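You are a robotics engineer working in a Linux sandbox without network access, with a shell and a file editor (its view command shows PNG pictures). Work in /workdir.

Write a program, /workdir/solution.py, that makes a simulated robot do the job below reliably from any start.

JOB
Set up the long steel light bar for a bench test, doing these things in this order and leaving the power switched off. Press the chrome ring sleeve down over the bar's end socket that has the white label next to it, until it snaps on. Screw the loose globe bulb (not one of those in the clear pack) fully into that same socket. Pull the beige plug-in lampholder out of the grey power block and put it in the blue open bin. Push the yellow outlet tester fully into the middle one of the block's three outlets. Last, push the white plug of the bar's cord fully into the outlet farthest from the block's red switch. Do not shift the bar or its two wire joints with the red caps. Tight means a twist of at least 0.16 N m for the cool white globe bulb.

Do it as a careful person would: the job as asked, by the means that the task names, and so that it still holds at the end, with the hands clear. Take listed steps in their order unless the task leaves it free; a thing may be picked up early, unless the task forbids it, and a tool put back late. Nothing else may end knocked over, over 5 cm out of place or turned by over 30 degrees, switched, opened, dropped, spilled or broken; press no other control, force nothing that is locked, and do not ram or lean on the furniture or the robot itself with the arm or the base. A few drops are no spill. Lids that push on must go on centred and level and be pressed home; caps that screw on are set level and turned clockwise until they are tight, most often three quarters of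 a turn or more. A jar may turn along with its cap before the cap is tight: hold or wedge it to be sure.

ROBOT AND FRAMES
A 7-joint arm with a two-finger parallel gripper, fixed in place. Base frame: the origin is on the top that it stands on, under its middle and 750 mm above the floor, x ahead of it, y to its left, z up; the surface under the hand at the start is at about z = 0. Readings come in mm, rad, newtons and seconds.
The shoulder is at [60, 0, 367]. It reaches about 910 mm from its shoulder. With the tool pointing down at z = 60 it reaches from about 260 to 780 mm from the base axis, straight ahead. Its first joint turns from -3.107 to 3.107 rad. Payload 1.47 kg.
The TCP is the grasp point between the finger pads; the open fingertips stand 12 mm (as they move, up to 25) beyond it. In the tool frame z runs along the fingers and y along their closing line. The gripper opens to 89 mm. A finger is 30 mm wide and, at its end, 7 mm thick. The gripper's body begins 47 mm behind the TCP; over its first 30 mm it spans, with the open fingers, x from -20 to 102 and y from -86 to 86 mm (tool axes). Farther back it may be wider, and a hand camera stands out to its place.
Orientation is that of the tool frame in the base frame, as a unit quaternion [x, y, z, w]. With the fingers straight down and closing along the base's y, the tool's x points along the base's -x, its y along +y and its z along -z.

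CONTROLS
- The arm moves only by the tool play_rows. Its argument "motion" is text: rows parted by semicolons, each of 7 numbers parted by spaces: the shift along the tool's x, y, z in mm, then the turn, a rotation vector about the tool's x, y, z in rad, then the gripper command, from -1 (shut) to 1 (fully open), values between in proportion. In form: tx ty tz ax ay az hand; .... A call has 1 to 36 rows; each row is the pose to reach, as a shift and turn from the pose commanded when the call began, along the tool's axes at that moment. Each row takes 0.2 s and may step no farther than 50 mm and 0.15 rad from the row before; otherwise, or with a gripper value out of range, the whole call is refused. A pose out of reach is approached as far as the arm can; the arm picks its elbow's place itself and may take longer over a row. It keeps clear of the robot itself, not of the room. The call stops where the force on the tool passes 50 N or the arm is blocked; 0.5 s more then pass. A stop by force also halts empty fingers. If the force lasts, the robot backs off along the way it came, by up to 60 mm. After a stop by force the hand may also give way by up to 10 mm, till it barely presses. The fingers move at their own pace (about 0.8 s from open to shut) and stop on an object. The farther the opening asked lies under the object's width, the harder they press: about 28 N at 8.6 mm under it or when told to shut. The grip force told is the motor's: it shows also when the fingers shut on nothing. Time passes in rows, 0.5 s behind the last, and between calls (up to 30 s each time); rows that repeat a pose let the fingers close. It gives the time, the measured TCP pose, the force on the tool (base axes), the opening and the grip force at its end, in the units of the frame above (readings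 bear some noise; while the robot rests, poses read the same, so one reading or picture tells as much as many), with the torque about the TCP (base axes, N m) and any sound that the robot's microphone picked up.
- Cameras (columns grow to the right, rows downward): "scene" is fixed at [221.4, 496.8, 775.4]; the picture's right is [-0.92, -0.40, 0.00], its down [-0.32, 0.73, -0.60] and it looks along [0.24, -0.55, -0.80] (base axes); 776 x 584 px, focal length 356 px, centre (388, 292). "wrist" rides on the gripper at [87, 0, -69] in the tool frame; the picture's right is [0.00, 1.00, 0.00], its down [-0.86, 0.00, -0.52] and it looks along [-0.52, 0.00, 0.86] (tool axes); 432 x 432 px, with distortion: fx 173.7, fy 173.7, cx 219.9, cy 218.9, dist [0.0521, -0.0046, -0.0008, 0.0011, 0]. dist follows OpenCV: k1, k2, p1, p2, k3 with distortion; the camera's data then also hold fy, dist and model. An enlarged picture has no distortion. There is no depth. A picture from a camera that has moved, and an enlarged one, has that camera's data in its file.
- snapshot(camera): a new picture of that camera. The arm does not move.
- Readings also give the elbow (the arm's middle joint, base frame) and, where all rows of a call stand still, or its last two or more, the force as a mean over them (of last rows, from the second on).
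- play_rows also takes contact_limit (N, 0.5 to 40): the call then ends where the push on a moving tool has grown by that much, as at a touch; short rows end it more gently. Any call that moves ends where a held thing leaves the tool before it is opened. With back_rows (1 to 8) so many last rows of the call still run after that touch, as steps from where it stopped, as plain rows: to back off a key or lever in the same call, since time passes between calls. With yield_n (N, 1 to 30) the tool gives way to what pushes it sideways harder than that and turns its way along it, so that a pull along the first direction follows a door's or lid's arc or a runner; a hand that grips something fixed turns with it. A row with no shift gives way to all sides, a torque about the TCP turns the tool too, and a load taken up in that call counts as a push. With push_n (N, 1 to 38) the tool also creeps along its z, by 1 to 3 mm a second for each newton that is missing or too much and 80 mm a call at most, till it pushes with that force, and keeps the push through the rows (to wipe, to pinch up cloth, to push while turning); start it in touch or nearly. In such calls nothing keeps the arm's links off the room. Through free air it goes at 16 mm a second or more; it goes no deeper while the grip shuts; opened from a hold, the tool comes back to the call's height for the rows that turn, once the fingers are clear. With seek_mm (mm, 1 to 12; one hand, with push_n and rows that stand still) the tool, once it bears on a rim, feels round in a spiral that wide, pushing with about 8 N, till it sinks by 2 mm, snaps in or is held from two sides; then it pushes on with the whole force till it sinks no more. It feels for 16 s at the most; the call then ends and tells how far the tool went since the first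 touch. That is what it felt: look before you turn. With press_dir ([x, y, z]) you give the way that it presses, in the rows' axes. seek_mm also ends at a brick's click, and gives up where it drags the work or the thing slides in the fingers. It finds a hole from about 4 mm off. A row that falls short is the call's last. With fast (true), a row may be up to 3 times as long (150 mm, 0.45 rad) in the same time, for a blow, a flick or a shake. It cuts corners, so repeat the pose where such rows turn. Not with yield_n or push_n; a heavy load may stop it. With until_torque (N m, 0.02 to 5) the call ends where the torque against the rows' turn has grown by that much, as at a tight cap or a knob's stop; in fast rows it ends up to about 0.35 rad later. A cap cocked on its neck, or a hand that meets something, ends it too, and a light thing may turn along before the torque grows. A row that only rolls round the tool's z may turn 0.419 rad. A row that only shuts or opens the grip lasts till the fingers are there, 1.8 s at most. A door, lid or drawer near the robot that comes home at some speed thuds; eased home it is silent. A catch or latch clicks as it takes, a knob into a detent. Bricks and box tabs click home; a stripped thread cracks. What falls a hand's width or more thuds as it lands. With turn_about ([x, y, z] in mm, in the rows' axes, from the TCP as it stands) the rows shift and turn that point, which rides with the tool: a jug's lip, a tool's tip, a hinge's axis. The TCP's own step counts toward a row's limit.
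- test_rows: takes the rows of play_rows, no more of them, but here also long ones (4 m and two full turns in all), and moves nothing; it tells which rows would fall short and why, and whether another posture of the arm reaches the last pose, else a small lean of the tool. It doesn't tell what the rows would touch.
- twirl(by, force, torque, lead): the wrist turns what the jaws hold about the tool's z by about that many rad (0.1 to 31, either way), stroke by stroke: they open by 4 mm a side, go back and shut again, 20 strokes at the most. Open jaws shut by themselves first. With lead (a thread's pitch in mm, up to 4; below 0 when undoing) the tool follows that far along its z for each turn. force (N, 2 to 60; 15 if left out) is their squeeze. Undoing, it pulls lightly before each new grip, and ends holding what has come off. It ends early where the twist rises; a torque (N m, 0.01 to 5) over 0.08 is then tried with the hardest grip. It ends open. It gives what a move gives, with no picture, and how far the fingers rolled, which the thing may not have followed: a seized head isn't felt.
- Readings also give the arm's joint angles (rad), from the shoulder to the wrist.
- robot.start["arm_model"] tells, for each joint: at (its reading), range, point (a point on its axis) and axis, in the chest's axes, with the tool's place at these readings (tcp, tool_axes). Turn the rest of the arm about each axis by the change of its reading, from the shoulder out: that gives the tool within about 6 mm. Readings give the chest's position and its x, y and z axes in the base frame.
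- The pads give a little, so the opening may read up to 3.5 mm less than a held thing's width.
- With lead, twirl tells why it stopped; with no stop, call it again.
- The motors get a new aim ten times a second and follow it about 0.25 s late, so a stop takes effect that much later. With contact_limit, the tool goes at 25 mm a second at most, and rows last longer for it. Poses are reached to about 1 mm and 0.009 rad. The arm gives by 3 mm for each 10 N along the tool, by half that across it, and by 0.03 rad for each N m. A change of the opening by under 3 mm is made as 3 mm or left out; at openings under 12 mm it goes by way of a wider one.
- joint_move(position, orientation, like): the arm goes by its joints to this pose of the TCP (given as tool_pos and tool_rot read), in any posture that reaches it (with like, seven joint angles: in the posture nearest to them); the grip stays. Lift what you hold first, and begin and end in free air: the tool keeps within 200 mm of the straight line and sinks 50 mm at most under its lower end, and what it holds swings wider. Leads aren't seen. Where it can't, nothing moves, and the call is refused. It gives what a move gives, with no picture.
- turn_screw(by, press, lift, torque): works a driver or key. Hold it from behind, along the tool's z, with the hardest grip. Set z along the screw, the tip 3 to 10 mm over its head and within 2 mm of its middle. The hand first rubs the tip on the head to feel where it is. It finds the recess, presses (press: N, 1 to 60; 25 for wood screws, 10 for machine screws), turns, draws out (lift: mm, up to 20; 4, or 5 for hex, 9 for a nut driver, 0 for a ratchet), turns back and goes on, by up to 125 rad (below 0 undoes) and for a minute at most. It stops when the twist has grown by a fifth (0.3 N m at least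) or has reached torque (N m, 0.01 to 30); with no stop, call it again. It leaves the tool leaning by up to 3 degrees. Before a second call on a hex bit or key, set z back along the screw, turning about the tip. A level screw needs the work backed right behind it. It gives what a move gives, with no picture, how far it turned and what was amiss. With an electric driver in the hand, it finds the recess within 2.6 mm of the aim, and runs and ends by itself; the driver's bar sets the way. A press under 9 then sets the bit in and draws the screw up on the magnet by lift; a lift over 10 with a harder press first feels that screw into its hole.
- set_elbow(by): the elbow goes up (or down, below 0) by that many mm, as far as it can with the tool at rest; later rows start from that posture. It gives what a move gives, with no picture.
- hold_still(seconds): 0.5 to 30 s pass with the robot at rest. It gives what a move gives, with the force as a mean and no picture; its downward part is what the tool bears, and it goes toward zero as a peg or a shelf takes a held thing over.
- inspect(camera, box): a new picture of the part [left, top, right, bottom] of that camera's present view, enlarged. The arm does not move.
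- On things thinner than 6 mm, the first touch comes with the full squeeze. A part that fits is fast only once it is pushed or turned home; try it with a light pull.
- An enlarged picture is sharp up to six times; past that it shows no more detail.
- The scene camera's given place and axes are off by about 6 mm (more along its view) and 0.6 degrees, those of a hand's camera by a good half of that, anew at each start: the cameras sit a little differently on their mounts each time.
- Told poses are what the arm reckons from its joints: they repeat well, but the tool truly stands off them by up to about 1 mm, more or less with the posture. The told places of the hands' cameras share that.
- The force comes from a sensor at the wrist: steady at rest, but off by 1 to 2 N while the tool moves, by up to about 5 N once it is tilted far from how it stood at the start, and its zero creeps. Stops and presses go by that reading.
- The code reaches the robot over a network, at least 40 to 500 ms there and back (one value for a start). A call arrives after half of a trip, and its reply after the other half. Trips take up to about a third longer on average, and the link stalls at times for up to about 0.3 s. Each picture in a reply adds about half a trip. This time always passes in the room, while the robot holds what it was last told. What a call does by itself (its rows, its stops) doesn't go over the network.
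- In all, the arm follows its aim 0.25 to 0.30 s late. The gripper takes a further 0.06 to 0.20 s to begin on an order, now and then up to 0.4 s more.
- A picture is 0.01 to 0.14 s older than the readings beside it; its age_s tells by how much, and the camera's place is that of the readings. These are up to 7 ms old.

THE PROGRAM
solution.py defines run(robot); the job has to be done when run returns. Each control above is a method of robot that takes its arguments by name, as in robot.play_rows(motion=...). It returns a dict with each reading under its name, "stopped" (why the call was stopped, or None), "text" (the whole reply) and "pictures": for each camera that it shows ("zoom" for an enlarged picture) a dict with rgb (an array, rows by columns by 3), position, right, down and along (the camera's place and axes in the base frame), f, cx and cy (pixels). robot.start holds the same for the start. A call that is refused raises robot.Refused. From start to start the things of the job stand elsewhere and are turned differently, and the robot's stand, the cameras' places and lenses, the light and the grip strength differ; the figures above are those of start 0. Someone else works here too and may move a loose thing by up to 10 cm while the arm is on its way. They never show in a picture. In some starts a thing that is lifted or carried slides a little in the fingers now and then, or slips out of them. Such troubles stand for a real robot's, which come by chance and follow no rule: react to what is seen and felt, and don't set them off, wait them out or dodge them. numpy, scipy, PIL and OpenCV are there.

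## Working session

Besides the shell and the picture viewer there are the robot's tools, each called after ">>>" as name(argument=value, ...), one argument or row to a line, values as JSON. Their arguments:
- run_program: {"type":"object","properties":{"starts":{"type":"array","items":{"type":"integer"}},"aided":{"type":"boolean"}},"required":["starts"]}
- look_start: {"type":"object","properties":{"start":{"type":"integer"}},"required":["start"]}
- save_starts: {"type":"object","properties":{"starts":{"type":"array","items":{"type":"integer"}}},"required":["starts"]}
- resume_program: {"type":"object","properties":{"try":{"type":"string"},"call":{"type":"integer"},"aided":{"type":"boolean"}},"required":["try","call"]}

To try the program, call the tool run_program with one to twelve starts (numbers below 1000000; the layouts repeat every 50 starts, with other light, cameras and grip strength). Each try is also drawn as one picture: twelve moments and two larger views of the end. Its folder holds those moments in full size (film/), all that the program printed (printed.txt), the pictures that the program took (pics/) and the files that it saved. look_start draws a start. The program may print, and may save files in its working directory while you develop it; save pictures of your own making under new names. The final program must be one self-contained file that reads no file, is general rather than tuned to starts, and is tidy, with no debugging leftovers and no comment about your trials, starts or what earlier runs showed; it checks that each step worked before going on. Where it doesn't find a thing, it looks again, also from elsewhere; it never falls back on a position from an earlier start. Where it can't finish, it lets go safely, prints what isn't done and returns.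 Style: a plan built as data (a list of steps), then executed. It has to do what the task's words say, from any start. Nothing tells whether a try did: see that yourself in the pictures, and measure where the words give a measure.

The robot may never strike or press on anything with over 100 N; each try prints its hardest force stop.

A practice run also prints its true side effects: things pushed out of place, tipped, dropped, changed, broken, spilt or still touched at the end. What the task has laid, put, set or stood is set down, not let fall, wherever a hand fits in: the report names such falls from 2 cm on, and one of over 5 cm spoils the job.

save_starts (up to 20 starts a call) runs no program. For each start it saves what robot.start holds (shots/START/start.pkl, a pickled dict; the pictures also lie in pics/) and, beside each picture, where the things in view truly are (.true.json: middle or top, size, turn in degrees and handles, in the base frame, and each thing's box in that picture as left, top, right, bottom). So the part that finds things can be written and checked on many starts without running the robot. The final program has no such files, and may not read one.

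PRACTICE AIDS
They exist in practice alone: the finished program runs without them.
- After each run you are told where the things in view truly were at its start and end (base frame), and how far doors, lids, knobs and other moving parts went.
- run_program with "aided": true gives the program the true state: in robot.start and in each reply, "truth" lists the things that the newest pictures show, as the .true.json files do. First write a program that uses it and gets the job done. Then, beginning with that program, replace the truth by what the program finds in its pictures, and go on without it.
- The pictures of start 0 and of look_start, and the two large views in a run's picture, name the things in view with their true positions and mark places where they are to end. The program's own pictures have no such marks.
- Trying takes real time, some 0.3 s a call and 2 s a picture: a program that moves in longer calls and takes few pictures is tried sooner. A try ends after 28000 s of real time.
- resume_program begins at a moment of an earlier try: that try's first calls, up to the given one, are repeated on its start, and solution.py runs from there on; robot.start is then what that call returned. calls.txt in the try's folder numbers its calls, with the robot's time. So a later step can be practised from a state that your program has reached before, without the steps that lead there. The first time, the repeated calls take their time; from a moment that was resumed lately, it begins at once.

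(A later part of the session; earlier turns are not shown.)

```bash
cd /workdir && cat src/3_eye* src/4_things*
```

```text
# ---------------------------------------------------------------- outlines
# A part of an outline takes camera places (n, 3) in the thing's frame and gives
# edge points (n, m, 3), the edges' directions there and which of them count.

def drawn(points, directions):
    def part(eyes):
        shape = (len(eyes), len(points), 3)
        return np.broadcast_to(points, shape), np.broadcast_to(directions, shape), np.ones(shape[:2], bool)
    return part


def segment(a, b, count):
    points = np.linspace(a, b, 2 * count + 1)[1::2]
    return drawn(points, np.tile(unit(np.subtract(b, a)), (count, 1)))


def ring(centre, radius, count):
    outward = np.array([level(angle) for angle in np.arange(count) * 360 / count])
    return drawn(centre + radius * outward, np.cross(UP, outward))


def rectangle(centre, half_x, half_y, count, corner=0.0):
    """The four sides of a level rectangle, short of its rounded corners."""
    x, y = half_x - corner, half_y - corner
    return [segment(np.add(centre, a), np.add(centre, b), count) for side in (1, -1) for a, b in (
        ((side * half_x, -y, 0), (side * half_x, y, 0)), ((-x, side * half_y, 0), (x, side * half_y, 0)))]


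def ball(radius, count):
    angles = (np.arange(count) * 2 * np.pi / count)[:, None]

    def part(eyes):
        distance = np.maximum(norm(eyes, axis=1), 1.1 * radius)[:, None, None]
        toward = eyes[:, None] / distance
        u = unit(np.cross(toward, [0.1, 1, 0]))
        outward = u * np.cos(angles) + np.cross(toward, u) * np.sin(angles)
        near = radius / distance
        points = radius * (near * toward + np.sqrt(1 - near ** 2) * outward)
        return points, np.cross(toward, outward), np.ones(points.shape[:2], bool)
    return part


def brick(low, high, rounding, spacing):
    """The silhouette of a box with rounded edges; a rod is a box that is all rounding."""
    low, high = np.add(low, rounding), np.subtract(high, rounding)
    points, directions, faces = [], [], []
    for axis in np.nonzero(high - low > 1)[0]:
        others = np.eye(3)[[axis - 1, axis - 2]]
        for signs in grid((1, -1), (1, -1)):
            normals = others * signs[:, None]
            count = max(1, round((high - low)[axis] / spacing))
            for place in np.linspace(low[axis], high[axis], 2 * count + 1)[1::2]:
                point = np.where(normals.sum(axis=0) > 0, high, low)
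                point[axis] = place
                points.append(point), directions.append(np.eye(3)[axis]), faces.append(normals)
    points, directions, faces = np.array(points), np.array(directions), np.array(faces)

    def part(eyes):
        sight = eyes[:, None] - points
        outward = unit(np.cross(sight, directions))
        outward *= np.sign((outward * faces.sum(axis=1)).sum(axis=2, keepdims=True))
        grazed = (sight * faces[:, 0]).sum(axis=2) * (sight * faces[:, 1]).sum(axis=2) < 0
        return points + rounding * outward, np.broadcast_to(directions, sight.shape), grazed
    return part


class Outline:
    """The edges that a thing shows. `core` is a box inside it that hides what lies behind."""

    def __init__(self, parts, size, core=None, tinted=False):
        self.parts, self.size, self.core, self.tinted = parts, size, core, tinted

    def seen_from(self, eyes):
        points, directions, shown = (np.concatenate(arrays, axis=1)
                                     for arrays in zip(*(part(eyes) for part in self.parts)))
        if self.core is not None:
            sight = eyes[:, None] - points + 1e-6
            a, b = ((np.array(corner) - points) / sight for corner in self.core)
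            shown = shown & (np.maximum(np.minimum(a, b).max(axis=2), 0) > np.maximum(a, b).min(axis=2))
        return points, directions, shown


# ---------------------------------------------------------------- pictures

class View:
    """A picture with its camera; `mount` corrects the camera's told place on the tool."""

    def __init__(self, picture, tool, width, mount):
        self.rgb, self.tool, self.width = picture["rgb"], tool, width
        axes = np.column_stack([picture["right"], picture["down"], picture["along"]])
        self.told = tool.inverse() @ Pose(picture["position"], axes)
        self.focal = np.array([picture["f"], picture.get("fy", picture["f"])])
        self.centre = np.array([picture["cx"], picture["cy"]]) - 0.5
        self.distortion = np.array(picture.get("dist", np.zeros(5)), float)
        self.set_mount(mount)
        self.clear = self.clear_of_hand()
        self.fields = {}

    def set_mount(self, mount):
        self.camera = self.tool @ mount @ self.told

    def project(self, points):
        """Pixel places of points; those behind the camera land far outside."""
        local = self.camera.local(points)
        depth = np.maximum(local[..., 2], 1e-3)
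        x, y = np.clip(local[..., 0] / depth, -2, 2), np.clip(local[..., 1] / depth, -2, 2)
        k1, k2, p1, p2, _ = self.distortion
        r = x * x + y * y
        gain = 1 + k1 * r + k2 * r * r
        return self.centre + self.focal * np.stack([x * gain + 2 * p1 * x * y + p2 * (r + 2 * x * x),
                                                    y * gain + 2 * p2 * x * y + p1 * (r + 2 * y * y)], axis=-1)

    def clear_of_hand(self):
        """1 where the picture shows the room, 0 where the gripper is in the way."""
        clear = np.ones(self.rgb.shape[:2], np.float32)
        half, tip = self.width / 2, tip_length(self.width)
        pieces = [grid((-30, 28), (-62, 62), (-70, -46))]
        for side in 1, -1:
            pieces.append(grid((-16, 16), side * (half + np.array([-1, 13])), (tip + 1.5, tip - 40)))
            pieces.append(np.vstack([grid((-17, 17), side * (half + np.array([2, 26])), (tip - 32, tip - 55)),
                                     grid((-17, 17), side * np.array([20, half + 45]), (-60,))]))
        for piece in pieces:
            cv2.fillConvexPoly(clear, cv2.convexHull(self.project(self.tool(piece)).astype(np.int32)), 0)
        return clear

    def logs(self, blur):
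        return cv2.GaussianBlur(np.log(self.rgb.astype(np.float32) + 14), (0, 0), blur)

    def edges(self, tinted, spread):
        """How clearly an edge runs through each pixel, as a vector at twice the edge's angle."""
        if (tinted, spread) not in self.fields:
            if spread:
                field = cv2.GaussianBlur(self.edges(tinted, 0), (0, 0), spread) * np.hypot(1, spread / 1.5)
                field[..., 2] = self.clear
            else:
                blur = 0.8 if self.distortion.any() else 1.3
                logs = self.logs(blur)
                if tinted:
                    logs = logs - 0.85 * logs.mean(axis=2, keepdims=True)
                dy, dx = np.gradient(logs, axis=(0, 1))
                xx, yy, xy = (dx * dx).sum(axis=2), (dy * dy).sum(axis=2), (dx * dy).sum(axis=2)
                scale = cv2.dilate(xx + yy, np.ones((5, 5))) + 5 * np.median(xx + yy) + 1e-6
                field = np.dstack([(yy - xx) / scale, -2 * xy / scale, np.ones_like(xx)]) * self.clear[..., None]
            self.fields[tinted, spread] = field.astype(np.float32)
        return self.fields[tinted, spread]

    def agreement(self, outline, places, rotations, slack):
        """For each trial pose: the edge strength along the outline, its length in view and in all."""
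        eyes = np.einsum("nji,nj->ni", rotations, self.camera.p - places)
        points, directions, shown = outline.seen_from(eyes)
        turned = rotations.transpose(0, 2, 1)
        points = points @ turned + places[:, None]
        pixels = self.project(points)
        dx, dy = np.moveaxis(unit(self.project(points + 0.1 * directions @ turned) - pixels), 2, 0)
        spread = slack * self.focal[0] / np.median(norm(eyes, axis=1))
        field = self.edges(outline.tinted, 0 if spread < 0.6 else 2 ** (round(2 * np.log2(spread)) / 2))
        field = cv2.remap(field, pixels.astype(np.float32), None, cv2.INTER_LINEAR)
        weight = shown * field[..., 2]
        strength = field[..., 0] * (dx * dx - dy * dy) + field[..., 1] * 2 * dx * dy
        return (strength * weight).sum(axis=1), weight.sum(axis=1), shown.sum(axis=1)

    def from_above(self, image, centre, span, pitch):
        """An image of this view laid out on a level square round centre, and each cell's place."""
        steps = np.arange(-span, span + pitch, pitch)
        places = centre + np.dstack(np.meshgrid(steps, steps, [0.0], indexing="ij"))
        return cv2.remap(image, self.project(places).astype(np.float32), None, cv2.INTER_LINEAR), places

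    def coloured(self, colour):
        """1 where the picture has a colour."""
        logs = self.logs(0.7)
        tints = np.dstack([logs[..., 0] - logs[..., 1], logs[..., 1] - logs[..., 2]])
        tints -= np.clip(np.median(tints, axis=(0, 1)), -0.1, 0.1)
        return np.all((tints > colour.low) & (tints < colour.high), axis=2) * self.clear

    def shows(self, colour, points):
        """Whether most of these points have a colour."""
        near = cv2.dilate(self.coloured(colour), np.ones((3, 3)))
        return cv2.remap(near, self.project(points[None]).astype(np.float32), None, cv2.INTER_LINEAR).mean() > 0.6

    def patches(self, colour, centre, span):
        """The middles of the patches of a colour at centre's height, largest first."""
        pitch = span / 200
        cells, places = self.from_above(self.coloured(colour), centre, span, pitch)
        labels, count = ndimage.label(ndimage.binary_dilation(cells > 0.5, iterations=int(colour.gap / pitch) + 1))
        labels[cells <= 0.5] = 0
        areas = np.bincount(labels.ravel(), minlength=count + 1)[1:] * pitch ** 2
        return [places[labels == i + 1].mean(axis=0) for i in np.argsort(-areas) if colour.least < areas[i] < colour.most]


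Match = namedtuple("Match", "pose score")


def scores_of(outline, views, places, rotations, slack):
    scores = []
    for first in range(0, len(places), 2000):
        batch = slice(first, first + 2000)
        strength, seen, whole = np.sum([view.agreement(outline, places[batch], rotations[batch], slack)
                                        for view in views], axis=0)
        scores.append(strength / np.maximum(seen, 0.6 * whole / len(views) + 1e-6))
    return np.concatenate(scores)


def fit(outline, views, guess, reach, step, finest=0.1, axes=np.eye(3), keep=4, pivot=np.zeros(3)):
    """The poses near a guess at which an outline lies best on the pictures' edges, best first.

    reach gives how far to search along and about the three axes, which meet in the thing's
    point `pivot`. The search starts with trials `step` apart and narrows down on the `keep` best.
    """
    scale = np.repeat([1, np.radians(1) * outline.size], 3)
    reach = np.array(reach, float) * scale
    free = reach > 0
    trials = grid(*(np.arange(-np.ceil(r / step), np.ceil(r / step) + 1) * step for r in reach))
    around = grid(*((-1, 0, 1) if f else (0,) for f in free))

    def rated(trials):
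        rotations = Rotation.from_rotvec(trials[:, 3:] @ axes.T / outline.size).as_matrix() @ guess.R
        places = guess(pivot) + trials[:, :3] @ axes.T - rotations @ pivot
        return scores_of(outline, views, places, rotations, max(0.55 * step, 0.2)), places, rotations

    scores, leaders = rated(trials)[0], []
    while len(leaders) < keep and scores.max() > -np.inf:
        leaders.append(trials[scores.argmax()])
        scores[np.abs(trials - leaders[-1]).max(axis=1) < 2.5 * step] = -np.inf
    leaders = np.array(leaders)
    while step > finest:
        step /= 2
        for _ in range(6):
            trials = leaders[:, None] + step * around
            best = rated(trials.reshape(-1, 6))[0].reshape(len(leaders), -1).argmax(axis=1)
            leaders = trials[np.arange(len(leaders)), best]
            if not around[best].any():
                break
    scores, places, rotations = rated(leaders)
    return [Match(Pose(places[i], rotations[i]), scores[i]) for i in np.argsort(-scores)]


def best_of(matches):
    return max(matches, key=lambda match: match.score, default=Match(None, 0.0))


class Eye:
    """The hand camera."""

    def __init__(self, arm):
        self.arm, self.mount = arm, Pose()
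        self.lens = self.view_of(arm.robot.start, "wrist")

    def view_of(self, reply, name):
        return View(reply["pictures"][name], self.arm.pose, self.arm.width, self.mount)

    def wide(self):
        return self.view_of(self.arm.robot.snapshot(camera="wrist"), "wrist")

    def zoom(self, point, radius):
        """An enlarged picture of what lies within radius of a point."""
        self.lens.tool = self.arm.pose
        self.lens.set_mount(self.mount)
        size = self.lens.rgb.shape[0]
        middle = self.lens.project(point)
        half = np.clip(self.lens.focal[0] * radius / max(self.lens.camera.local(point)[2], 1), 36, size / 2)
        u, v = np.clip(middle, half, size - half)
        box = [int(u - half), int(v - half), int(u + half), int(v + half)]
        return self.view_of(self.arm.robot.inspect(camera="wrist", box=box), "zoom")

    def pose_to_see(self, point, distance, azimuth, slant=0.0):
        """The tool pose from which the camera looks at a point, slanted from azimuth's side."""
        told = self.lens.told
        inward = np.degrees(np.arctan2(-told.R[0, 2], told.R[2, 2]))
        R = pointing_down(azimuth, inward - slant)
        return Pose(point - R @ told([0, 0, distance]), R)


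def calibrate(outline, views, poses, height):
    """The camera's mount, and the place of a flat thing at this height, that make all views agree.

    poses tells where the thing seems to be in each view.
    """
    marks = outline.seen_from(1000 * UP[None])[0][0]
    seen = [view.project(pose(marks)) for view, pose in zip(views, poses)]
    pivot = Pose(views[0].told.p)

    def unpack(x):
        mount = pivot @ Pose(x[:3], Rotation.from_rotvec(x[3:6], degrees=True).as_matrix()) @ pivot.inverse()
        return mount, standing(*x[6:])

    def misses(x):
        mount, pose = unpack(x)
        out = [x[:3] / 4, x[3:6] / 0.5, [(x[8] - height) / 0.5]]
        for view, pixels in zip(views, seen):
            view.set_mount(mount)
            millimetres = norm(view.camera.p - pose.p) / view.focal[0]
            out.append((view.project(pose(marks)) - pixels).ravel() * millimetres / np.sqrt(len(marks)) / 0.15)
        return np.concatenate(out)

    return unpack(optimize.least_squares(misses, np.r_[np.zeros(6), poses[0].p, poses[0].yaw]).x)


# ---------------------------------------------------------------- the things
# Block: origin on the middle outlet's face, y away from the red switch, earth holes toward -x.
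# Bar: origin in the rim of the labelled socket, y along the bar, the label toward -x.
# Tester and plug: x along the prongs, which lie side by side along y; the earth pin is toward z.
# Sleeve and lampholder: origin in the upper rim. Bulb: in the globe's middle. Bin: in its rim.

BLOCK_TOP = 40.0
OUTLET_PITCH = 50.0
SWITCH = np.array([0.0, -147.0, 0.0])
RIM_HEIGHT = 41.5

# Bounds of log(red / green) and log(green / blue), of a patch's area, and the gap that it bridges.
Colour = namedtuple("Colour", "low high least most gap")
RED = Colour((0.45, -0.3), (3, 0.4), 100, 1500, 0)
YELLOW = Colour((0.02, 0.3), (0.55, 3), 150, 5000, 6)
BLUE = Colour((-3, -3), (-0.05, -0.2), 4000, 50000, 4)
BRASS = Colour((0.0, 0.13), (0.4, 3), 3, 300, 7)

# rests: the ways it can lie on the table; radius: its size; least: the score that proves it is there;
# bulk: the corners and rounding of a box that holds it; marks: points of it that have its colour.
Thing = namedtuple("Thing", "name outline rests colour radius least bulk marks", defaults=[np.zeros((1, 3))])


def outlet(y):
    return [*rectangle((0, y, 0), 18, 18, 4, corner=6), ring((-11.5, y, 0), 2.4, 8),
            *(part for side in (1, -1) for part in rectangle((0, y + side * 6.35, 0), 3.75, 1.1, 2))]


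def blades(root, z):
    return [brick((root, y - 0.75, z - 3.2), (root + 16, y + 0.75, z + 3.2), 0.3, 3) for y in (-6.35, 6.35)]


def lying(roll, height):
    return Pose(height * UP, turn([1, 0, 0], roll))


OUTLETS = Outline([*outlet(0), *outlet(OUTLET_PITCH)], 50)
BLOCK_FROM_SWITCH = Outline([*rectangle(-SWITCH, 18, 18, 3, corner=5),
                             *rectangle(-SWITCH + (0, OUTLET_PITCH, 0), 18, 18, 3, corner=5),
                             *rectangle(-SWITCH + (0, -85, 0), 31, 164, 8, corner=4)], 200)
SOCKET = Outline([ring((0, 0, 0), 17.3, 20), ring((0, 0, 0), 14.5, 32)], 17)
BAR = Outline([ring((0, 0, 0), 14.5, 14), ring((0, 145, 0), 15, 8),
               *rectangle((-28.3, 39.5, 2 - RIM_HEIGHT), 14.2, 25, 6),
               segment((-50, -23.5, 2 - RIM_HEIGHT), (50, -23.5, 2 - RIM_HEIGHT), 6),
               *(segment((x, -23, -30), (x, 130, -30), 6) for x in (-53, 53))], 90)

SLEEVE = Thing("sleeve", Outline([ring((0, 0, 0), 24.2, 40), ring((0, 0, -21), 24, 14)], 25),
               [Pose(22 * UP)], None, 30, 0.3, ((-24, -24, -22), (24, 24, 0), 0))
BULB = Thing("bulb", Outline([ball(38, 48)], 38), [Pose(61.5 * UP)], None, 45, 0.3, ((0, 0, -30), (0, 0, 0), 38))
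LAMPHOLDER = Thing("lampholder", Outline([ring((0, 0, 0), 17.3, 24), ring((0, 0, 0), 14, 24)], 17),
                   [Pose(81 * UP)], None, 25, 0.25, ((-18, -18, -57), (18, 18, 0), 0))
BIN = Thing("bin", Outline([brick((-52, -80, -75), (52, 80, 0), 3, 12)], 90, tinted=True),
            [Pose(75 * UP)], BLUE, 110, 0.25, ((-53, -83, -75), (53, 83, 0), 0))

LABEL_UP, LABEL_DOWN = lying(0, 13.5), lying(180, 13.5)
ON_ONE_SIDE, ON_OTHER_SIDE = lying(90, 15.5), lying(-90, 15.5)
ON_ITS_END = Pose(36 * UP, turn([0, 1, 0], -90))
TESTER = Thing("tester", Outline(
    [brick((-33, -15.5, -13.5), (17.5, 15.5, 13.5), 2.5, 3), *rectangle((-7.6, 0, 13.5), 18.1, 13, 6),
     *blades(17.5, -2.5), brick((15.5, -2.05, 6.95), (36, 2.05, 11.05), 2.05, 2)],
    30, core=((-32, -14.5, -12.5), (16.5, 14.5, 12.5)), tinted=True),
    [LABEL_UP, LABEL_DOWN, ON_ITS_END, ON_ONE_SIDE, ON_OTHER_SIDE],
    YELLOW, 45, 0.3, ((-36, -16, -14), (36, 16, 14), 0))
PLUG = Thing("plug", Outline(
    [*blades(9, 0), brick((-9.5, -11.7, -7.5), (7, 11.7, 7.5), 2, 3), brick((6.3, -13.7, -8), (9, 13.7, 8), 1, 4),
     brick((-25, -7.5, -5), (-11, 7.5, 5), 2, 4)], 22, core=((-9, -10.5, -6.5), (8.5, 10.5, 6.5))),
    [lying(0, 8)], BRASS, 35, 0.25, ((-25, -14, -8), (25, 14, 8), 0), grid(range(12, 24, 2), (-6.35, 6.35), [0]))
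CORD = Outline([brick((-3, -25, -1), (3, 25, 5), 2.6, 3)], 25)


def search(thing, views, centre, span, allowed):
    """The matches of a thing that rests on the table within span of centre: one for each place, best first."""
    pixel = norm(views[0].camera.p - centre) / views[0].focal[0]
    step = np.clip(2 * pixel, thing.radius / 12, thing.radius / 7)
    matches = []
    for rest in thing.rests:
        middle = Pose(np.r_[centre[:2], rest.p[2]], rest.R)
        if thing.colour is None:
            matches += fit(thing.outline, views, middle, (span, span, 0, 0, 0, 0), step, step / 12, keep=8)
            continue
        seeds = [seed for view in views for seed in view.patches(thing.colour, middle.p, span + thing.radius)]
        near, pivot = 0.35 * thing.radius, thing.marks.mean(axis=0)
        for seed in list(filter(allowed, seeds))[:6]:
            guess = Pose(seed - rest.R @ pivot, rest.R)
            for match in fit(thing.outline, views, guess, (near, near, 0, 0, 0, 180), step, step / 12, pivot=pivot):
                if not pivot.any() or views[0].shows(thing.colour, match.pose(thing.marks)):
                    matches.append(match)
    matches = sorted((match for match in matches if allowed(match.pose.p)), key=lambda match: -match.score)
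    return [match for i, match in enumerate(matches)
            if all(norm(match.pose.p - better.pose.p) > thing.radius for better in matches[:i])]


def search_block(views):
    """The block, sought round every red patch that could be its switch."""
    matches = [match for view in views for seed in view.patches(RED, np.r_[view.camera.p[:2], BLOCK_TOP], 450)
               for match in fit(BLOCK_FROM_SWITCH, [view], Pose(seed), (10, 10, 0, 0, 0, 180), 6, 0.5, keep=2)]
    best = best_of(matches)
    return Match(best.pose and best.pose @ Pose(-SWITCH), best.score)


def search_bar(views, allowed):
    """The bar's labelled end, sought round everything that looks like a socket."""
    matches = []
    for view in views:
        below = Pose(np.r_[view.camera.p[:2], RIM_HEIGHT])
        for socket in fit(SOCKET, [view], below, (340, 340, 0, 0, 0, 0), 5, 1, keep=10):
            if allowed(socket.pose.p):
                matches += fit(BAR, [view], socket.pose, (3, 3, 0, 0, 0, 180), 4, 0.5, keep=2)
    return best_of(matches)
```

```bash
cd /workdir && cat src/5_bench*
```

```text
# ---------------------------------------------------------------- looking, taking and laying down

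HOVER = 70.0                # how far a thing is lifted to be carried
Hold = namedtuple("Hold", "pose width opening squeeze penalty")     # pose: the tool's, in the thing's frame

# Furniture and clutter as (low corner, high corner, rounding), from the table under the block's origin.
FURNITURE = {
    "wall": ((440, -2000, 0), (900, 2000, 2000), 0),
    "shelf": ((190, -2000, 640), (900, 60, 900), 0),
    "brackets": ((300, -2000, 470), (900, 0, 900), 0),
    "cabinet": ((-400, -1200, 0), (900, -420, 340), 0),
    "mirror": ((335, 205, 0), (900, 1000, 600), 0),
    "lamp": ((142, 801, 400), (142, 1100, 400), 100),
    "dish": ((265, -45, 0), (435, 125, 42), 0),
    "pen": ((85, -90, 0), (105, 80, 19), 0),
    "screwdriver": ((85, -320, 0), (125, -140, 31), 0),
    "block": ((-31, -250, 0), (31, 79, BLOCK_TOP), 0),
}
LOOKOUTS = [(130, -200), (130, 50), (130, 300), (130, 550), (-130, 570), (-40, 300)]
SPARE_PLACES = [(180, 300), (190, 230), (110, 270), (120, 190), (200, 160), (230, 340), (110, 350), (190, 530)]


def round_holds(height, width, opening, squeeze=0.0, tilts=(0,)):
    """Holds from above for an upright round thing, with the TCP this far over its origin."""
    return [Hold(Pose(height * UP, pointing_down(azimuth, tilt)), width, opening, squeeze, abs(tilt) / 10)
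            for tilt in tilts for azimuth in range(0, 360, 20)]


def flat_hold(angle, side, tips, width, opening, roll=0.0, penalty=0.0):
    """A hold across a thing's y, the fingers pointing at an angle from its x toward its z.

    tips is the (x, z) of the fingertips; side puts the camera on one side or the other.
    """
    R = turn([0, 1, 0], -angle)
    pose = Pose((tips[0], 0, tips[1]), axes_from(R[:, 0], side * R[:, 2])).backed(tip_length(width))
    return Hold(Pose(R=turn([1, 0, 0], roll)) @ pose, width, opening, 0.0, penalty)


def taking(grasp):
    """The tool's way to a grasp and up from it."""
    return [grasp.backed(50).raised(60), grasp.backed(50), grasp, grasp.raised(HOVER)]


def leaving(grasp):
    return taking(grasp)[::-1]


def turned(pose, step=20):
    """A pose in all its turns about the upright."""
    return [Pose(pose.p, turn(UP, yaw) @ pose.R) for yaw in range(0, 360, step)]


def rest_of(thing, pose):
    """Which of its rests a thing is in."""
    return max(thing.rests, key=lambda rest: rest.R[2] @ pose.R[2])


class Bench:
    """The robot at the bench: what it has found there, and how it handles loose things."""

    def __init__(self, robot):
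        self.arm = Arm(robot)
        self.eye, self.room = Eye(self.arm), self.arm.room
        self.block = self.floor = self.bar = None
        self.places = {}        # where each loose thing was last seen
        self.load = None        # the thing in the hand,
        self.hold = None        # how it was taken,
        self.held = None        # and its pose in the tool frame

    # Looking

    def go(self, poses):
        """Travels to the best of some (penalty, pose) that the arm finds a way to."""
        self.arm.approach([(cost, [[pose]], pose) for cost, pose in poses], self.arm.width)

    def overlook(self, azimuth):
        """Brings the hand high over the table, at about this azimuth."""
        below = self.arm.kin.shoulder * (1, 1, 0)
        self.go([(abs(aside) / 15 + out / 60 + lower / 60,
                  Pose(below + (334 + out) * level(azimuth + aside) + (311 - lower) * UP,
                       pointing_down(azimuth + aside, 15)))
                 for aside in (0, 10, -10, 20, -20) for out in (0, 60) for lower in (0, 40, 80, 120)])

    def look_at(self, point, distance, slant=10, swing=0):
        """Brings the camera before a point, slanted from the side that lies `swing` off the far one."""
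        if not self.load and self.arm.opening < 50:
            self.arm.grip(60)
        azimuth = azimuth_of(point - self.arm.kin.shoulder) + swing
        self.go([(abs(aside) / 60 + abs(over) / 15 + farther / 30,
                  self.eye.pose_to_see(point, distance + farther, azimuth + aside, slant + over))
                 for aside in range(-150, 181, 30) for over in (0, 10, 20, 30, -15, -30, -45) for farther in (0, 60)])

    def on_bench(self, point):
        x, y, _ = self.floor.local(point)
        return -330 < x < 320 and -420 < y < 720 and self.room.gap_to("stand", point) > 0

    def note(self, thing, pose):
        """Keeps a thing's place, and keeps the arm clear of it."""
        self.places[thing.name] = pose
        self.room.put(thing.name, pose, *thing.bulk)

    def find(self, thing, near):
        """Where a loose thing lies: sought where it was last seen, or near a point, then everywhere."""
        last = self.places.get(thing.name)
        if last and (pose := self.examine(thing, last.p)):
            return pose
        start = near if last is None else last.p
        lookouts = sorted((self.floor([x, y, 0]) for x, y in LOOKOUTS), key=lambda point: norm(point - start))
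        for centre in [start, *lookouts]:
            centre = np.r_[centre[:2], thing.rests[0].p[2]]
            try:
                self.look_at(centre, 300)
            except OutOfReach:
                continue
            views = [self.eye.zoom(centre, 140)] if thing.colour is BRASS else [self.eye.wide()]
            for match in search(thing, views, centre, 280, self.on_bench)[:2]:
                if match.score > 0.6 * thing.least and (pose := self.examine(thing, match.pose.p)):
                    return pose
        raise Trouble(f"the {thing.name} is not to be found")

    def examine(self, thing, point):
        """A close look from above at what may be the thing; gives its pose or None."""
        for _ in range(2):
            try:
                self.look_at(point, 130 + 1.5 * thing.radius, slant=0)
            except OutOfReach:
                break
            best = best_of(search(thing, [self.eye.zoom(point, thing.radius + 25)], point, 20, self.on_bench))
            if best.score < thing.least:
                break
            if norm((best.pose.p - point)[:2]) < 22:
                self.note(thing, best.pose)
                return best.pose
            point = best.pose.p
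        return None

    def track(self, thing, pose):
        """The thing's exact pose if it still lies about there, else None."""
        twist = 0 if thing.colour is None else 8
        view = self.eye.zoom(pose.p, thing.radius + 5)
        best = fit(thing.outline, [view], pose, (4, 4, 0, 0, 0, twist), 1.5, keep=2)[0]
        if best.score < thing.least:
            return None
        self.note(thing, best.pose)
        return best.pose

    def stands_in(self, thing, seat):
        """Whether a thing that was let go or lost over a seat is seen to stand in it."""
        last = self.places.get(thing.name)
        if self.load or last is None or norm((last.p - seat.p)[:2]) > 25:
            return False
        self.look_at(seat.p, 190, slant=30)
        best = fit(thing.outline, [self.eye.zoom(seat.p, thing.radius + 15)], seat.raised(7), (3, 3, 9, 0, 0, 0), 1.5)[0]
        if best.score > 0.7 * thing.least:
            self.note(thing, best.pose)
        return best.score > 0.7 * thing.least

    # Taking

    def pick(self, thing, holds, then=lambda grasp: []):
        """Goes to a thing at its noted place and shuts the fingers on it, in the best of some holds.

        `then` gives the poses that the tool has to reach after the lift.
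        """
        arm, pose = self.arm, self.places[thing.name]
        options = [(hold.penalty, [taking(pose @ hold.pose) + then(pose @ hold.pose)], hold) for hold in holds]
        self.hold = hold = arm.approach(options, holds[0].opening, skip=[thing.name])
        arm.grip(hold.opening)
        for stop in 0, 1:
            arm.line(taking(pose @ hold.pose)[stop])
            pose = self.track(thing, pose)
            if pose is None:
                raise Moved(f"the {thing.name} is no longer where it was")
        way = taking(pose @ hold.pose)
        arm.settle(way[1])
        if arm.line(way[2], stride=8, touch=5) and norm(arm.pose.p - way[2].p) > 3:
            arm.line(way[1])
            raise Moved(f"the fingers met something on the way to the {thing.name}")
        if abs(arm.grip(hold.squeeze) - hold.width) > 4:
            arm.grip(hold.opening)
            arm.line(way[1])
            raise Moved(f"the fingers did not shut on the {thing.name}")
        self.room.remove(thing.name)
        self.load, self.hold = thing, hold._replace(width=arm.width)
        self.held = hold.pose.inverse().moved((pose.p - (arm.pose @ hold.pose.inverse()).p) @ arm.pose.R * (1, 0, 1))

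    def still_held(self):
        """Tells whether the thing is still in the hand; if not, notes where it was lost."""
        if self.load and self.arm.width < self.hold.width - 4:
            below = (self.arm.pose @ self.held).p * (1, 1, 0)
            self.places[self.load.name], self.load = self.load.rests[0].moved(below), None
        return self.load is not None

    def check_hold(self):
        name = self.load.name
        if not self.still_held():
            raise Trouble(f"the {name} slipped out of the fingers")

    def lift(self, height=HOVER):
        self.arm.line(self.arm.pose.raised(height), stride=20)
        self.check_hold()

    def follow_slide(self):
        """Looks at the held thing, and takes into account how it has slid in the fingers."""
        thing, tool = self.load, self.arm.pose
        view = self.eye.zoom(tool(self.held.p), thing.radius + 5)
        view.clear[:] = 1       # what lies between the fingers is never hidden by them
        upright, across = axes_from(-UP, np.cross(UP, tool.R[:, 1])), 0 if thing.colour is None else 8
        straight, tipped = (fit(thing.outline, [view], tool @ self.held, (across, 1, 10, 0, tip, 0), 1.5, axes=upright)[0]
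                            for tip in (0, 15))
        best = tipped if tipped.score > 1.2 * straight.score else straight
        if best.score < 0.8 * thing.least:
            raise BadHold(f"the {thing.name} does not sit well in the fingers")
        now = tool.inverse() @ best.pose
        now.p[1] = self.held.p[1]
        if best is tipped or norm(now.p - self.held.p) > 2:
            self.held = now

    # Laying down

    def tool_for(self, pose):
        """The tool's pose that puts the held thing in this pose."""
        return pose @ self.held.inverse()

    def tow(self, way):
        """Takes the held thing along straight lines through some poses of the tool."""
        for pose in way:
            stopped = self.arm.line(pose, stride=15)
            self.check_hold()
            if stopped:
                raise Trouble(f"the {self.load.name} is caught on something")

    def carry(self, targets, then=lambda pose: [], skip=()):
        """Takes the held thing over the best of some (penalty, pose), and gives that pose.

        `then` gives further ways of the tool that have to be open with the thing there.
        """
        options = [(cost, [leaving(self.tool_for(pose)), *then(pose)], pose) for cost, pose in targets]
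        try:
            return self.arm.approach(options, self.hold.opening, skip)
        finally:
            self.check_hold()

    def line_up(self, pose, height):
        """Holds the thing exactly this far over a pose."""
        self.arm.line(self.tool_for(pose).raised(height + 10), stride=20, touch=4)
        self.check_hold()
        self.follow_slide()
        self.arm.line(self.tool_for(pose).raised(height), stride=10, touch=3)
        self.arm.settle(self.tool_for(pose).raised(height))

    def touch_down(self, pose, force=2.5, beyond=10):
        """Lowers the thing till it bears; gives how far over the pose that is."""
        tool = self.tool_for(pose)
        self.arm.line(tool.raised(-beyond), stride=2, touch=force)
        self.check_hold()
        return self.arm.pose.p[2] - tool.p[2]

    def slide_over(self, pose):
        """Brings the thing over a pose at its present height."""
        tool = self.tool_for(pose)
        self.arm.settle(Pose(np.r_[tool.p[:2], self.arm.pose.p[2]], tool.R))

    def sink_into(self, seat, play):
        """Lowers the thing onto a round seat, and tries a little aside for as long as it bears on the rim."""
        lowest = np.inf
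        for shift in [0, *(size * level(azimuth) for size in (play, 2 * play) for azimuth in range(0, 720, 144))]:
            self.slide_over(seat.moved(shift))
            height = self.touch_down(seat.moved(shift), force=3)
            if height < 5:
                return
            if height < lowest - 3:
                seat, lowest = seat.moved(shift), height
            self.arm.nudge(5 * UP)
        raise BadHold(f"the {self.load.name} keeps catching on the socket's rim")

    def let_go(self):
        """Opens the fingers and draws them back and up; gives the pose that the thing was left in."""
        arm, pose = self.arm, self.arm.pose @ self.held
        arm.grip(self.hold.opening)
        self.note(self.load, pose)
        self.load = None
        for stop in leaving(arm.pose)[2:]:
            arm.line(stop, stride=25)
        return pose

    def set_down(self, pose):
        """Lowers the held thing to a pose on the table and leaves it there."""
        thing = self.load
        self.arm.line(self.tool_for(pose).raised(20), stride=20, touch=4)
        self.touch_down(pose)
        left = self.let_go()
        self.note(thing, Pose(np.r_[left.p[:2], pose.p[2]], pose.R))

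    def spare_poses(self, rest):
        """Poses in a rest on the free part of the table, as (penalty, pose)."""
        places = [self.floor([x, y, 0]) for x, y in SPARE_PLACES]
        free = [place for place in places if self.room.gaps(place[None], skip=["table"])[0] > 55]
        return [(i / 5, pose) for i, place in enumerate(free) for pose in turned(rest.moved(place), 30)]

    def lay(self, rest, next_holds=()):
        """Sets the held thing down on a free place, so that one can take it in the next hold."""
        def retaking(pose):
            return [taking(pose @ hold.pose) for hold in next_holds[:1]]

        self.set_down(self.carry(self.spare_poses(rest), retaking))
```

```bash
cd /workdir && sed -n 1,300p src/6_job*
```

```text
# ---------------------------------------------------------------- the job

def tester_hold(angle, tips, roll=0.0, side=-1, penalty=0.0):
    """A hold of the tester; rolled by a quarter turn, it goes across its thinner way."""
    width = 27 if 45 < roll % 180 < 135 else 31
    return flat_hold(angle, side, tips, width, width + 22, roll, penalty)


def moving_holds(angle, tips, roll=0.0):
    """Holds of the tester from above, tilted by more or less."""
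    return [tester_hold(angle + tilt, tips, roll + lean, side, abs(tilt) / 15 + abs(lean) / 4)
            for tilt in (0, 15, -15, 30, -30) for side in (1, -1) for lean in (0, 15, -15)]


def in_outlet(y, front, facing):
    """The pose, in the block's frame, of a thing whose point `front` is pushed home onto an outlet."""
    return Pose((0, y, 0), axes_from(np.array([facing, 0.0, 0.0]), -UP)) @ Pose(-np.array(front))


SLEEVE_HOLDS = round_holds(11, 49.5, 66, tilts=(0, 10, 20, 30))
BULB_HOLDS = round_holds(5, 76.5, FULL_OPENING, squeeze=70)
LAMPHOLDER_HOLDS = round_holds(-11, 35, 52, tilts=(0, 10, -10, 20, -20, 30, -30))
BULB_PITCH = 3.6
BULB_TWIST = 0.26           # N m; well over what counts as tight

# What goes into an outlet has to be taken aslant, and the tester from lying label down. For each way
# that such a thing may lie: the holds that bring it on, how it then lies (None: it is ready to
# go in), and holds that only move it to where the arm can reach those.
TESTER_TURNS = {
    LABEL_DOWN: ([tester_hold(29, (-4, -1.5))], None, moving_holds(-90, (-12, -3), 180)),
    ON_ITS_END: ([tester_hold(123, (-16, -1.5))], LABEL_DOWN, moving_holds(180, (-16, 0))),
    **{rest: ([tester_hold(-147, (-16, 1.5), roll)], ON_ITS_END, moving_holds(-90, (-12, -3), roll))
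       for rest, roll in ((LABEL_UP, 0), (ON_ONE_SIDE, -90), (ON_OTHER_SIDE, 90))},
}
PLUG_FROM_ABOVE = [flat_hold(-90, side, (0, abs(roll) / 3 - 5), 23, 31, roll, abs(roll) / 8 + (side < 0))
                   for side in (1, -1) for roll in (0, 8, -8, 16, -16, 24, -24)]
PLUG_TURNS = {PLUG.rests[0]: ([flat_hold(-31, 1, (4.5, 9.5), 23, 34)], None, PLUG_FROM_ABOVE)}

# seat: its pose when home, in the block's frame; prongs: their length; back: how far that lies
# behind its origin; opening: that of the fingers as they come down on its back.
Insert = namedtuple("Insert", "thing turns seat prongs back opening")
TESTER_INSERT = Insert(TESTER, TESTER_TURNS, in_outlet(0, (17.5, 0, -2.5), -1), 18.5, 36, 0)
PLUG_INSERT = Insert(PLUG, PLUG_TURNS, in_outlet(OUTLET_PITCH, (9, 0, 0), 1), 16, 25, 30)

# The cord runs under the two wires and round their caps, so it has to be drawn out low and from
# slack. Its ways are given as (x, y, heading) in the bar's frame.
PLUG_CROSSING = [(-148, 113, 34), (-80, 91, 74), (10, 81, 84), (90, 80, 70), (165, 72, 58)]
CORD_LOOP = [(-190, 156, 90), (-182, 200, 82), (-170, 244, 78), (-154, 288, 75), (-136, 331, 72), (-120, 381, 70),
             (-110, 431, 70)]
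PLUG_LANE = [(190, 420), (120, 250), (45, 130)]     # from the table under the block
CORD_MARK = (-200, 190), 860.0      # a point of the cord as it first lies, and how far that is from its split end
CORD_NEAR_SIDE = 125.0              # that distance, less y, for a point of the cord that lies well on its loop
CORD_WIDTH = 4.9


class Job(Bench):
    """The steps of the job. Each raises Trouble unless it has seen or felt that it worked."""

    def __init__(self, robot):
        super().__init__(robot)
        self.blows = 0          # pushes made on the sleeve
        self.screwed = 0.0      # rad that the bulb has been turned by
        self.pulled = False     # whether the lampholder has left its outlet
        self.mark = CORD_MARK   # the point of the cord that was last laid down

    # Getting to know the bench

    def survey(self):
        """Finds the block and the bar from high above."""
        views = []
        self.room.put("things", Pose(), (150, -900, 0), (900, 900, 130))
        self.room.put("shelf", Pose(), (400, -900, 640), (900, 250, 900))
        self.arm.line(self.arm.pose.raised(min(0.0, 260 - self.arm.pose.p[2])))
        sweep = [-50, 10, 65] if azimuth_of(self.arm.pose.p) < 10 else [65, 10, -50]
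        for azimuth in [*sweep, 90, 40, -20, -80]:
            try:
                self.overlook(azimuth)
            except OutOfReach:
                continue
            views.append(self.eye.wide())
            if len(views) >= 3 and (block := search_block(views)).score > 0.35:
                self.set_block(block.pose)
                if (bar := search_bar(views, self.on_bench)).score > 0.25:
                    self.set_bar(bar.pose)
                    return self.room.put("things", self.floor, (90, -420, 0), (320, 720, 100))
        raise Trouble("the power block and the light bar are not both to be found")

    def set_block(self, pose):
        self.block, self.floor = pose, standing(*pose.p[:2], 0, pose.yaw)
        for name, solid in FURNITURE.items():
            self.room.put(name, self.floor, *solid)
        self.note(LAMPHOLDER, LAMPHOLDER.rests[0].moved(self.floor([0, -OUTLET_PITCH, 0])))

    def set_bar(self, pose):
        self.bar = pose
        self.room.put("bar", pose, (-53, -23.5, -RIM_HEIGHT), (53, 460, 20 - RIM_HEIGHT))
        self.room.put("socket", pose, (-8, -8, -RIM_HEIGHT), (8, 8, -10), 10)
        self.room.put("other sockets", pose, (-10, 137, -RIM_HEIGHT), (10, 440, -10), 10)

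    def by_bar(self, x, y, height=0.0):
        """A point given in the bar's frame, at a height over the table."""
        return self.bar([x, y, height - RIM_HEIGHT])

    def learn_mount(self):
        """Looks at the two free outlets from five sides, which fixes their place and the camera's mount."""
        middle, views, poses = self.block([0, OUTLET_PITCH / 2, 0]), [], []
        for distance, slant, swing in (260, 20, 0), (190, 30, 70), (170, 10, 0), (190, 30, -70), (260, 35, 130):
            try:
                self.look_at(middle, distance, slant, swing)
            except OutOfReach:
                continue
            view = self.eye.zoom(middle, 60)
            match = fit(OUTLETS, [view], poses[-1] if poses else self.block, (12, 12, 2, 0, 0, 2), 1.5)[0]
            if match.score > 0.4:
                views.append(view), poses.append(match.pose)
        if len(views) < 3:
            raise Trouble("the outlets are not clearly seen")
        self.eye.mount, block = calibrate(OUTLETS, views, poses, BLOCK_TOP)
        self.set_block(block)

    def find_loose_things(self):
        """Finds what stands about, so that the hand can go low round it."""
        self.find(BIN, self.floor([200, -30, 0]))
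        self.find(TESTER, self.floor([100, 150, 0]))
        self.find(BULB, self.by_bar(120, -120))
        self.room.remove("things")

    def find_socket(self):
        """The exact place of the labelled socket, from close above."""
        self.look_at(self.bar.p, 190)
        match = fit(SOCKET, [self.eye.zoom(self.bar.p, 45)], self.bar, (15, 15, 0, 0, 0, 0), 1.5)[0]
        if match.score < 0.3:
            raise Trouble("the socket is not clearly seen")
        self.set_bar(match.pose)

    def fetch(self, thing, holds, near, then=lambda grasp: []):
        """Finds a thing and takes hold of it, following it if it is moved meanwhile."""
        for _ in range(4):
            self.find(thing, near)
            try:
                return self.pick(thing, holds, then)
            except Moved as trouble:
                print(f"Looking again: {trouble}.")
                across = self.hold.pose.R[:, 1]
                holds = [hold._replace(penalty=hold.penalty + abs(hold.pose.R[:, 1] @ across)) for hold in holds]
        raise Trouble(f"the {thing.name} could not be taken")

    # The sleeve and the bulb

    def press_sleeve(self):
        arm = self.arm
        if self.stands_in(SLEEVE, Pose(self.bar.p + 2.5 * UP)):
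            self.pick(SLEEVE, SLEEVE_HOLDS)
            self.lift()
        elif not self.load:
            self.find_socket()
            self.fetch(SLEEVE, SLEEVE_HOLDS, self.bar.p)
            self.lift()
        seat = self.carry([(0, pose) for pose in turned(Pose(self.bar.p + 2.5 * UP))], skip=["socket", "bar"])
        self.line_up(seat, 26)
        arm.listen()
        self.sink_into(seat, 1.5)
        if not arm.heard("snap"):
            # The snap takes more force than the fingers can keep up, so the push is a brisk one.
            run_up, follow = (50, 24) if self.blows else (16, 20)
            self.blows += 1
            arm.line(arm.pose.raised(run_up), stride=10)
            self.check_hold()
            arm.nudge(-(run_up + follow) * UP, fast=run_up + follow > 50)
        if not arm.heard("snap"):
            raise BadHold("the sleeve did not snap on")
        self.let_go()
        self.note(SLEEVE, seat)

    def set_bulb(self):
        if self.stands_in(BULB, Pose(self.bar.p + 40 * UP)):
            return
        if not self.load:
            self.find_socket()
            self.fetch(BULB, BULB_HOLDS, self.bar.p)
            self.lift()
        seat = self.carry([(0, pose) for pose in turned(Pose(self.bar.p + 44.5 * UP))])
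        self.line_up(seat, 25)
        self.sink_into(seat, 2)
        self.arm.nudge(-UP)
        self.screw(min(2.5, 2.7 - self.arm.q[6]), 0.2, until_torque=0.1)
        self.let_go()

    def tighten_bulb(self):
        arm = self.arm
        centre = np.r_[self.bar.p[:2], self.places[BULB.name].p[2]]
        grasps = turned(Pose(centre + 5 * UP, pointing_down(0)))
        arm.grip(FULL_OPENING)
        grasp = arm.approach([(0, [taking(grasp)], grasp) for grasp in grasps], FULL_OPENING, [BULB.name])
        arm.line(grasp, stride=10, touch=5)
        for _ in range(10):
            self.roll(-1.8 - arm.q[6], 0.4)
            arm.settle(Pose(centre + 5 * UP, pointing_down(arm.pose.yaw)))
            arm.grip(70)
            idle, before = arm.moment[2], self.screwed
            arm.nudge(-0.8 * UP)
            stopped = self.screw(3.6, 0.12, until_torque=0.1)
            while stopped and arm.q[6] < 2.8 and abs(arm.moment[2] - idle) < BULB_TWIST:
                self.screw(0.05, 0.05)
            centre[2] -= (self.screwed - before) * BULB_PITCH / (2 * np.pi)
            self.note(BULB, Pose(centre))
            twist = abs(arm.moment[2] - idle)
            arm.grip(FULL_OPENING)
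            if twist >= BULB_TWIST:
                break
        else:
            raise Trouble("the bulb does not get tight")
        arm.line(arm.pose.raised(100), stride=25)

    def roll(self, angle, stride, lead=0.0, **options):
        """Turns the tool about its own axis by so many rad, going down a thread of this lead."""
        angles = np.linspace(0, angle, int(abs(angle) / stride - 1e-6) + 2)[1:]
        return self.arm.play([(0, 0, a * lead / (2 * np.pi), 0, 0, a) for a in angles], **options)

    def screw(self, angle, stride, **options):
        """Turns the bulb down its thread; tells whether that was stopped."""
        before = self.arm.q[6]
        stopped = self.roll(angle, stride, BULB_PITCH, **options)
        self.screwed += self.arm.q[6] - before
        return stopped

    # The lampholder

    def bin_lampholder(self):
        arm = self.arm
        place = self.find(BIN, self.floor([200, -30, 0]))
        if not self.load:
            self.pull_lampholder()
        tools = [(abs(aside) / 20, Pose(place.p - 25 * UP, pointing_down(place.yaw + flip + aside)))
                 for flip in (0, 180) for aside in (0, 15, -15)]
        seat = self.carry([(cost, tool @ self.held) for cost, tool in tools], skip=[BIN.name])
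        if self.track(BIN, place) is None:
            raise Trouble("the bin has moved")
        arm.line(self.tool_for(seat).raised(20), stride=10, touch=4)
        if self.touch_down(seat, beyond=20) > 20:
            raise Trouble("the lampholder met the bin's rim")
        self.let_go()

    def pull_lampholder(self):
        arm = self.arm
        self.pick(LAMPHOLDER, LAMPHOLDER_HOLDS)
        arm.listen()
        arm.line(arm.pose.raised(40), stride=20)
        self.pulled = arm.heard("pop")
        if not self.pulled:
            self.load = None
            raise Trouble("the lampholder did not come out")
        self.lift(40)

    # The tester and the plug

    def plug_in(self, insert):
        seat = self.block @ insert.seat
        if not self.stands_in(insert.thing, seat):
            if not self.load:
                self.make_ready(insert.thing, insert.turns)
            self.carry([(0, seat.raised(insert.prongs - 6))], skip=["block"])
            self.start_in_outlet(insert)
        self.press_home(insert)

    def make_ready(self, thing, turns):
        """Takes and lays down a thing till it can be lifted in the hold from which it goes in."""
        for _ in range(12):
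            rest = rest_of(thing, self.find(thing, self.floor([150, 250, 0])))
            holds, goal, moving = turns[rest]
            try:
                try:
                    self.pick(thing, holds)
                except OutOfReach:
                    goal = rest
                    self.pick(thing, moving)
            except Moved as trouble:
                print(f"Looking again: {trouble}.")
                continue
            self.lift(25 if thing is PLUG else HOVER)
            if goal is None:
                return
            self.lay(goal, turns[goal][0])
        raise Trouble(f"the {thing.name} could not be taken in the right hold")

    def start_in_outlet(self, insert):
        """Puts the held thing's prongs into an outlet, far enough for it to stand there."""
        arm, seat = self.arm, self.block @ insert.seat
        self.line_up(seat, insert.prongs + 6)
        arm.listen()
        for shift in 0, 4, -4:
            aim = seat.moved(shift * self.block.R[:, 0])
            self.slide_over(aim)
            height = self.touch_down(aim, force=3, beyond=0)
            if height > insert.prongs - 4:
                touched = arm.pose.p[2]
                arm.play(np.zeros((3, 6)), push_n=10, seek_mm=4, press_dir=(-UP @ arm.pose.R).tolist())
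                height += arm.pose.p[2] - touched
```

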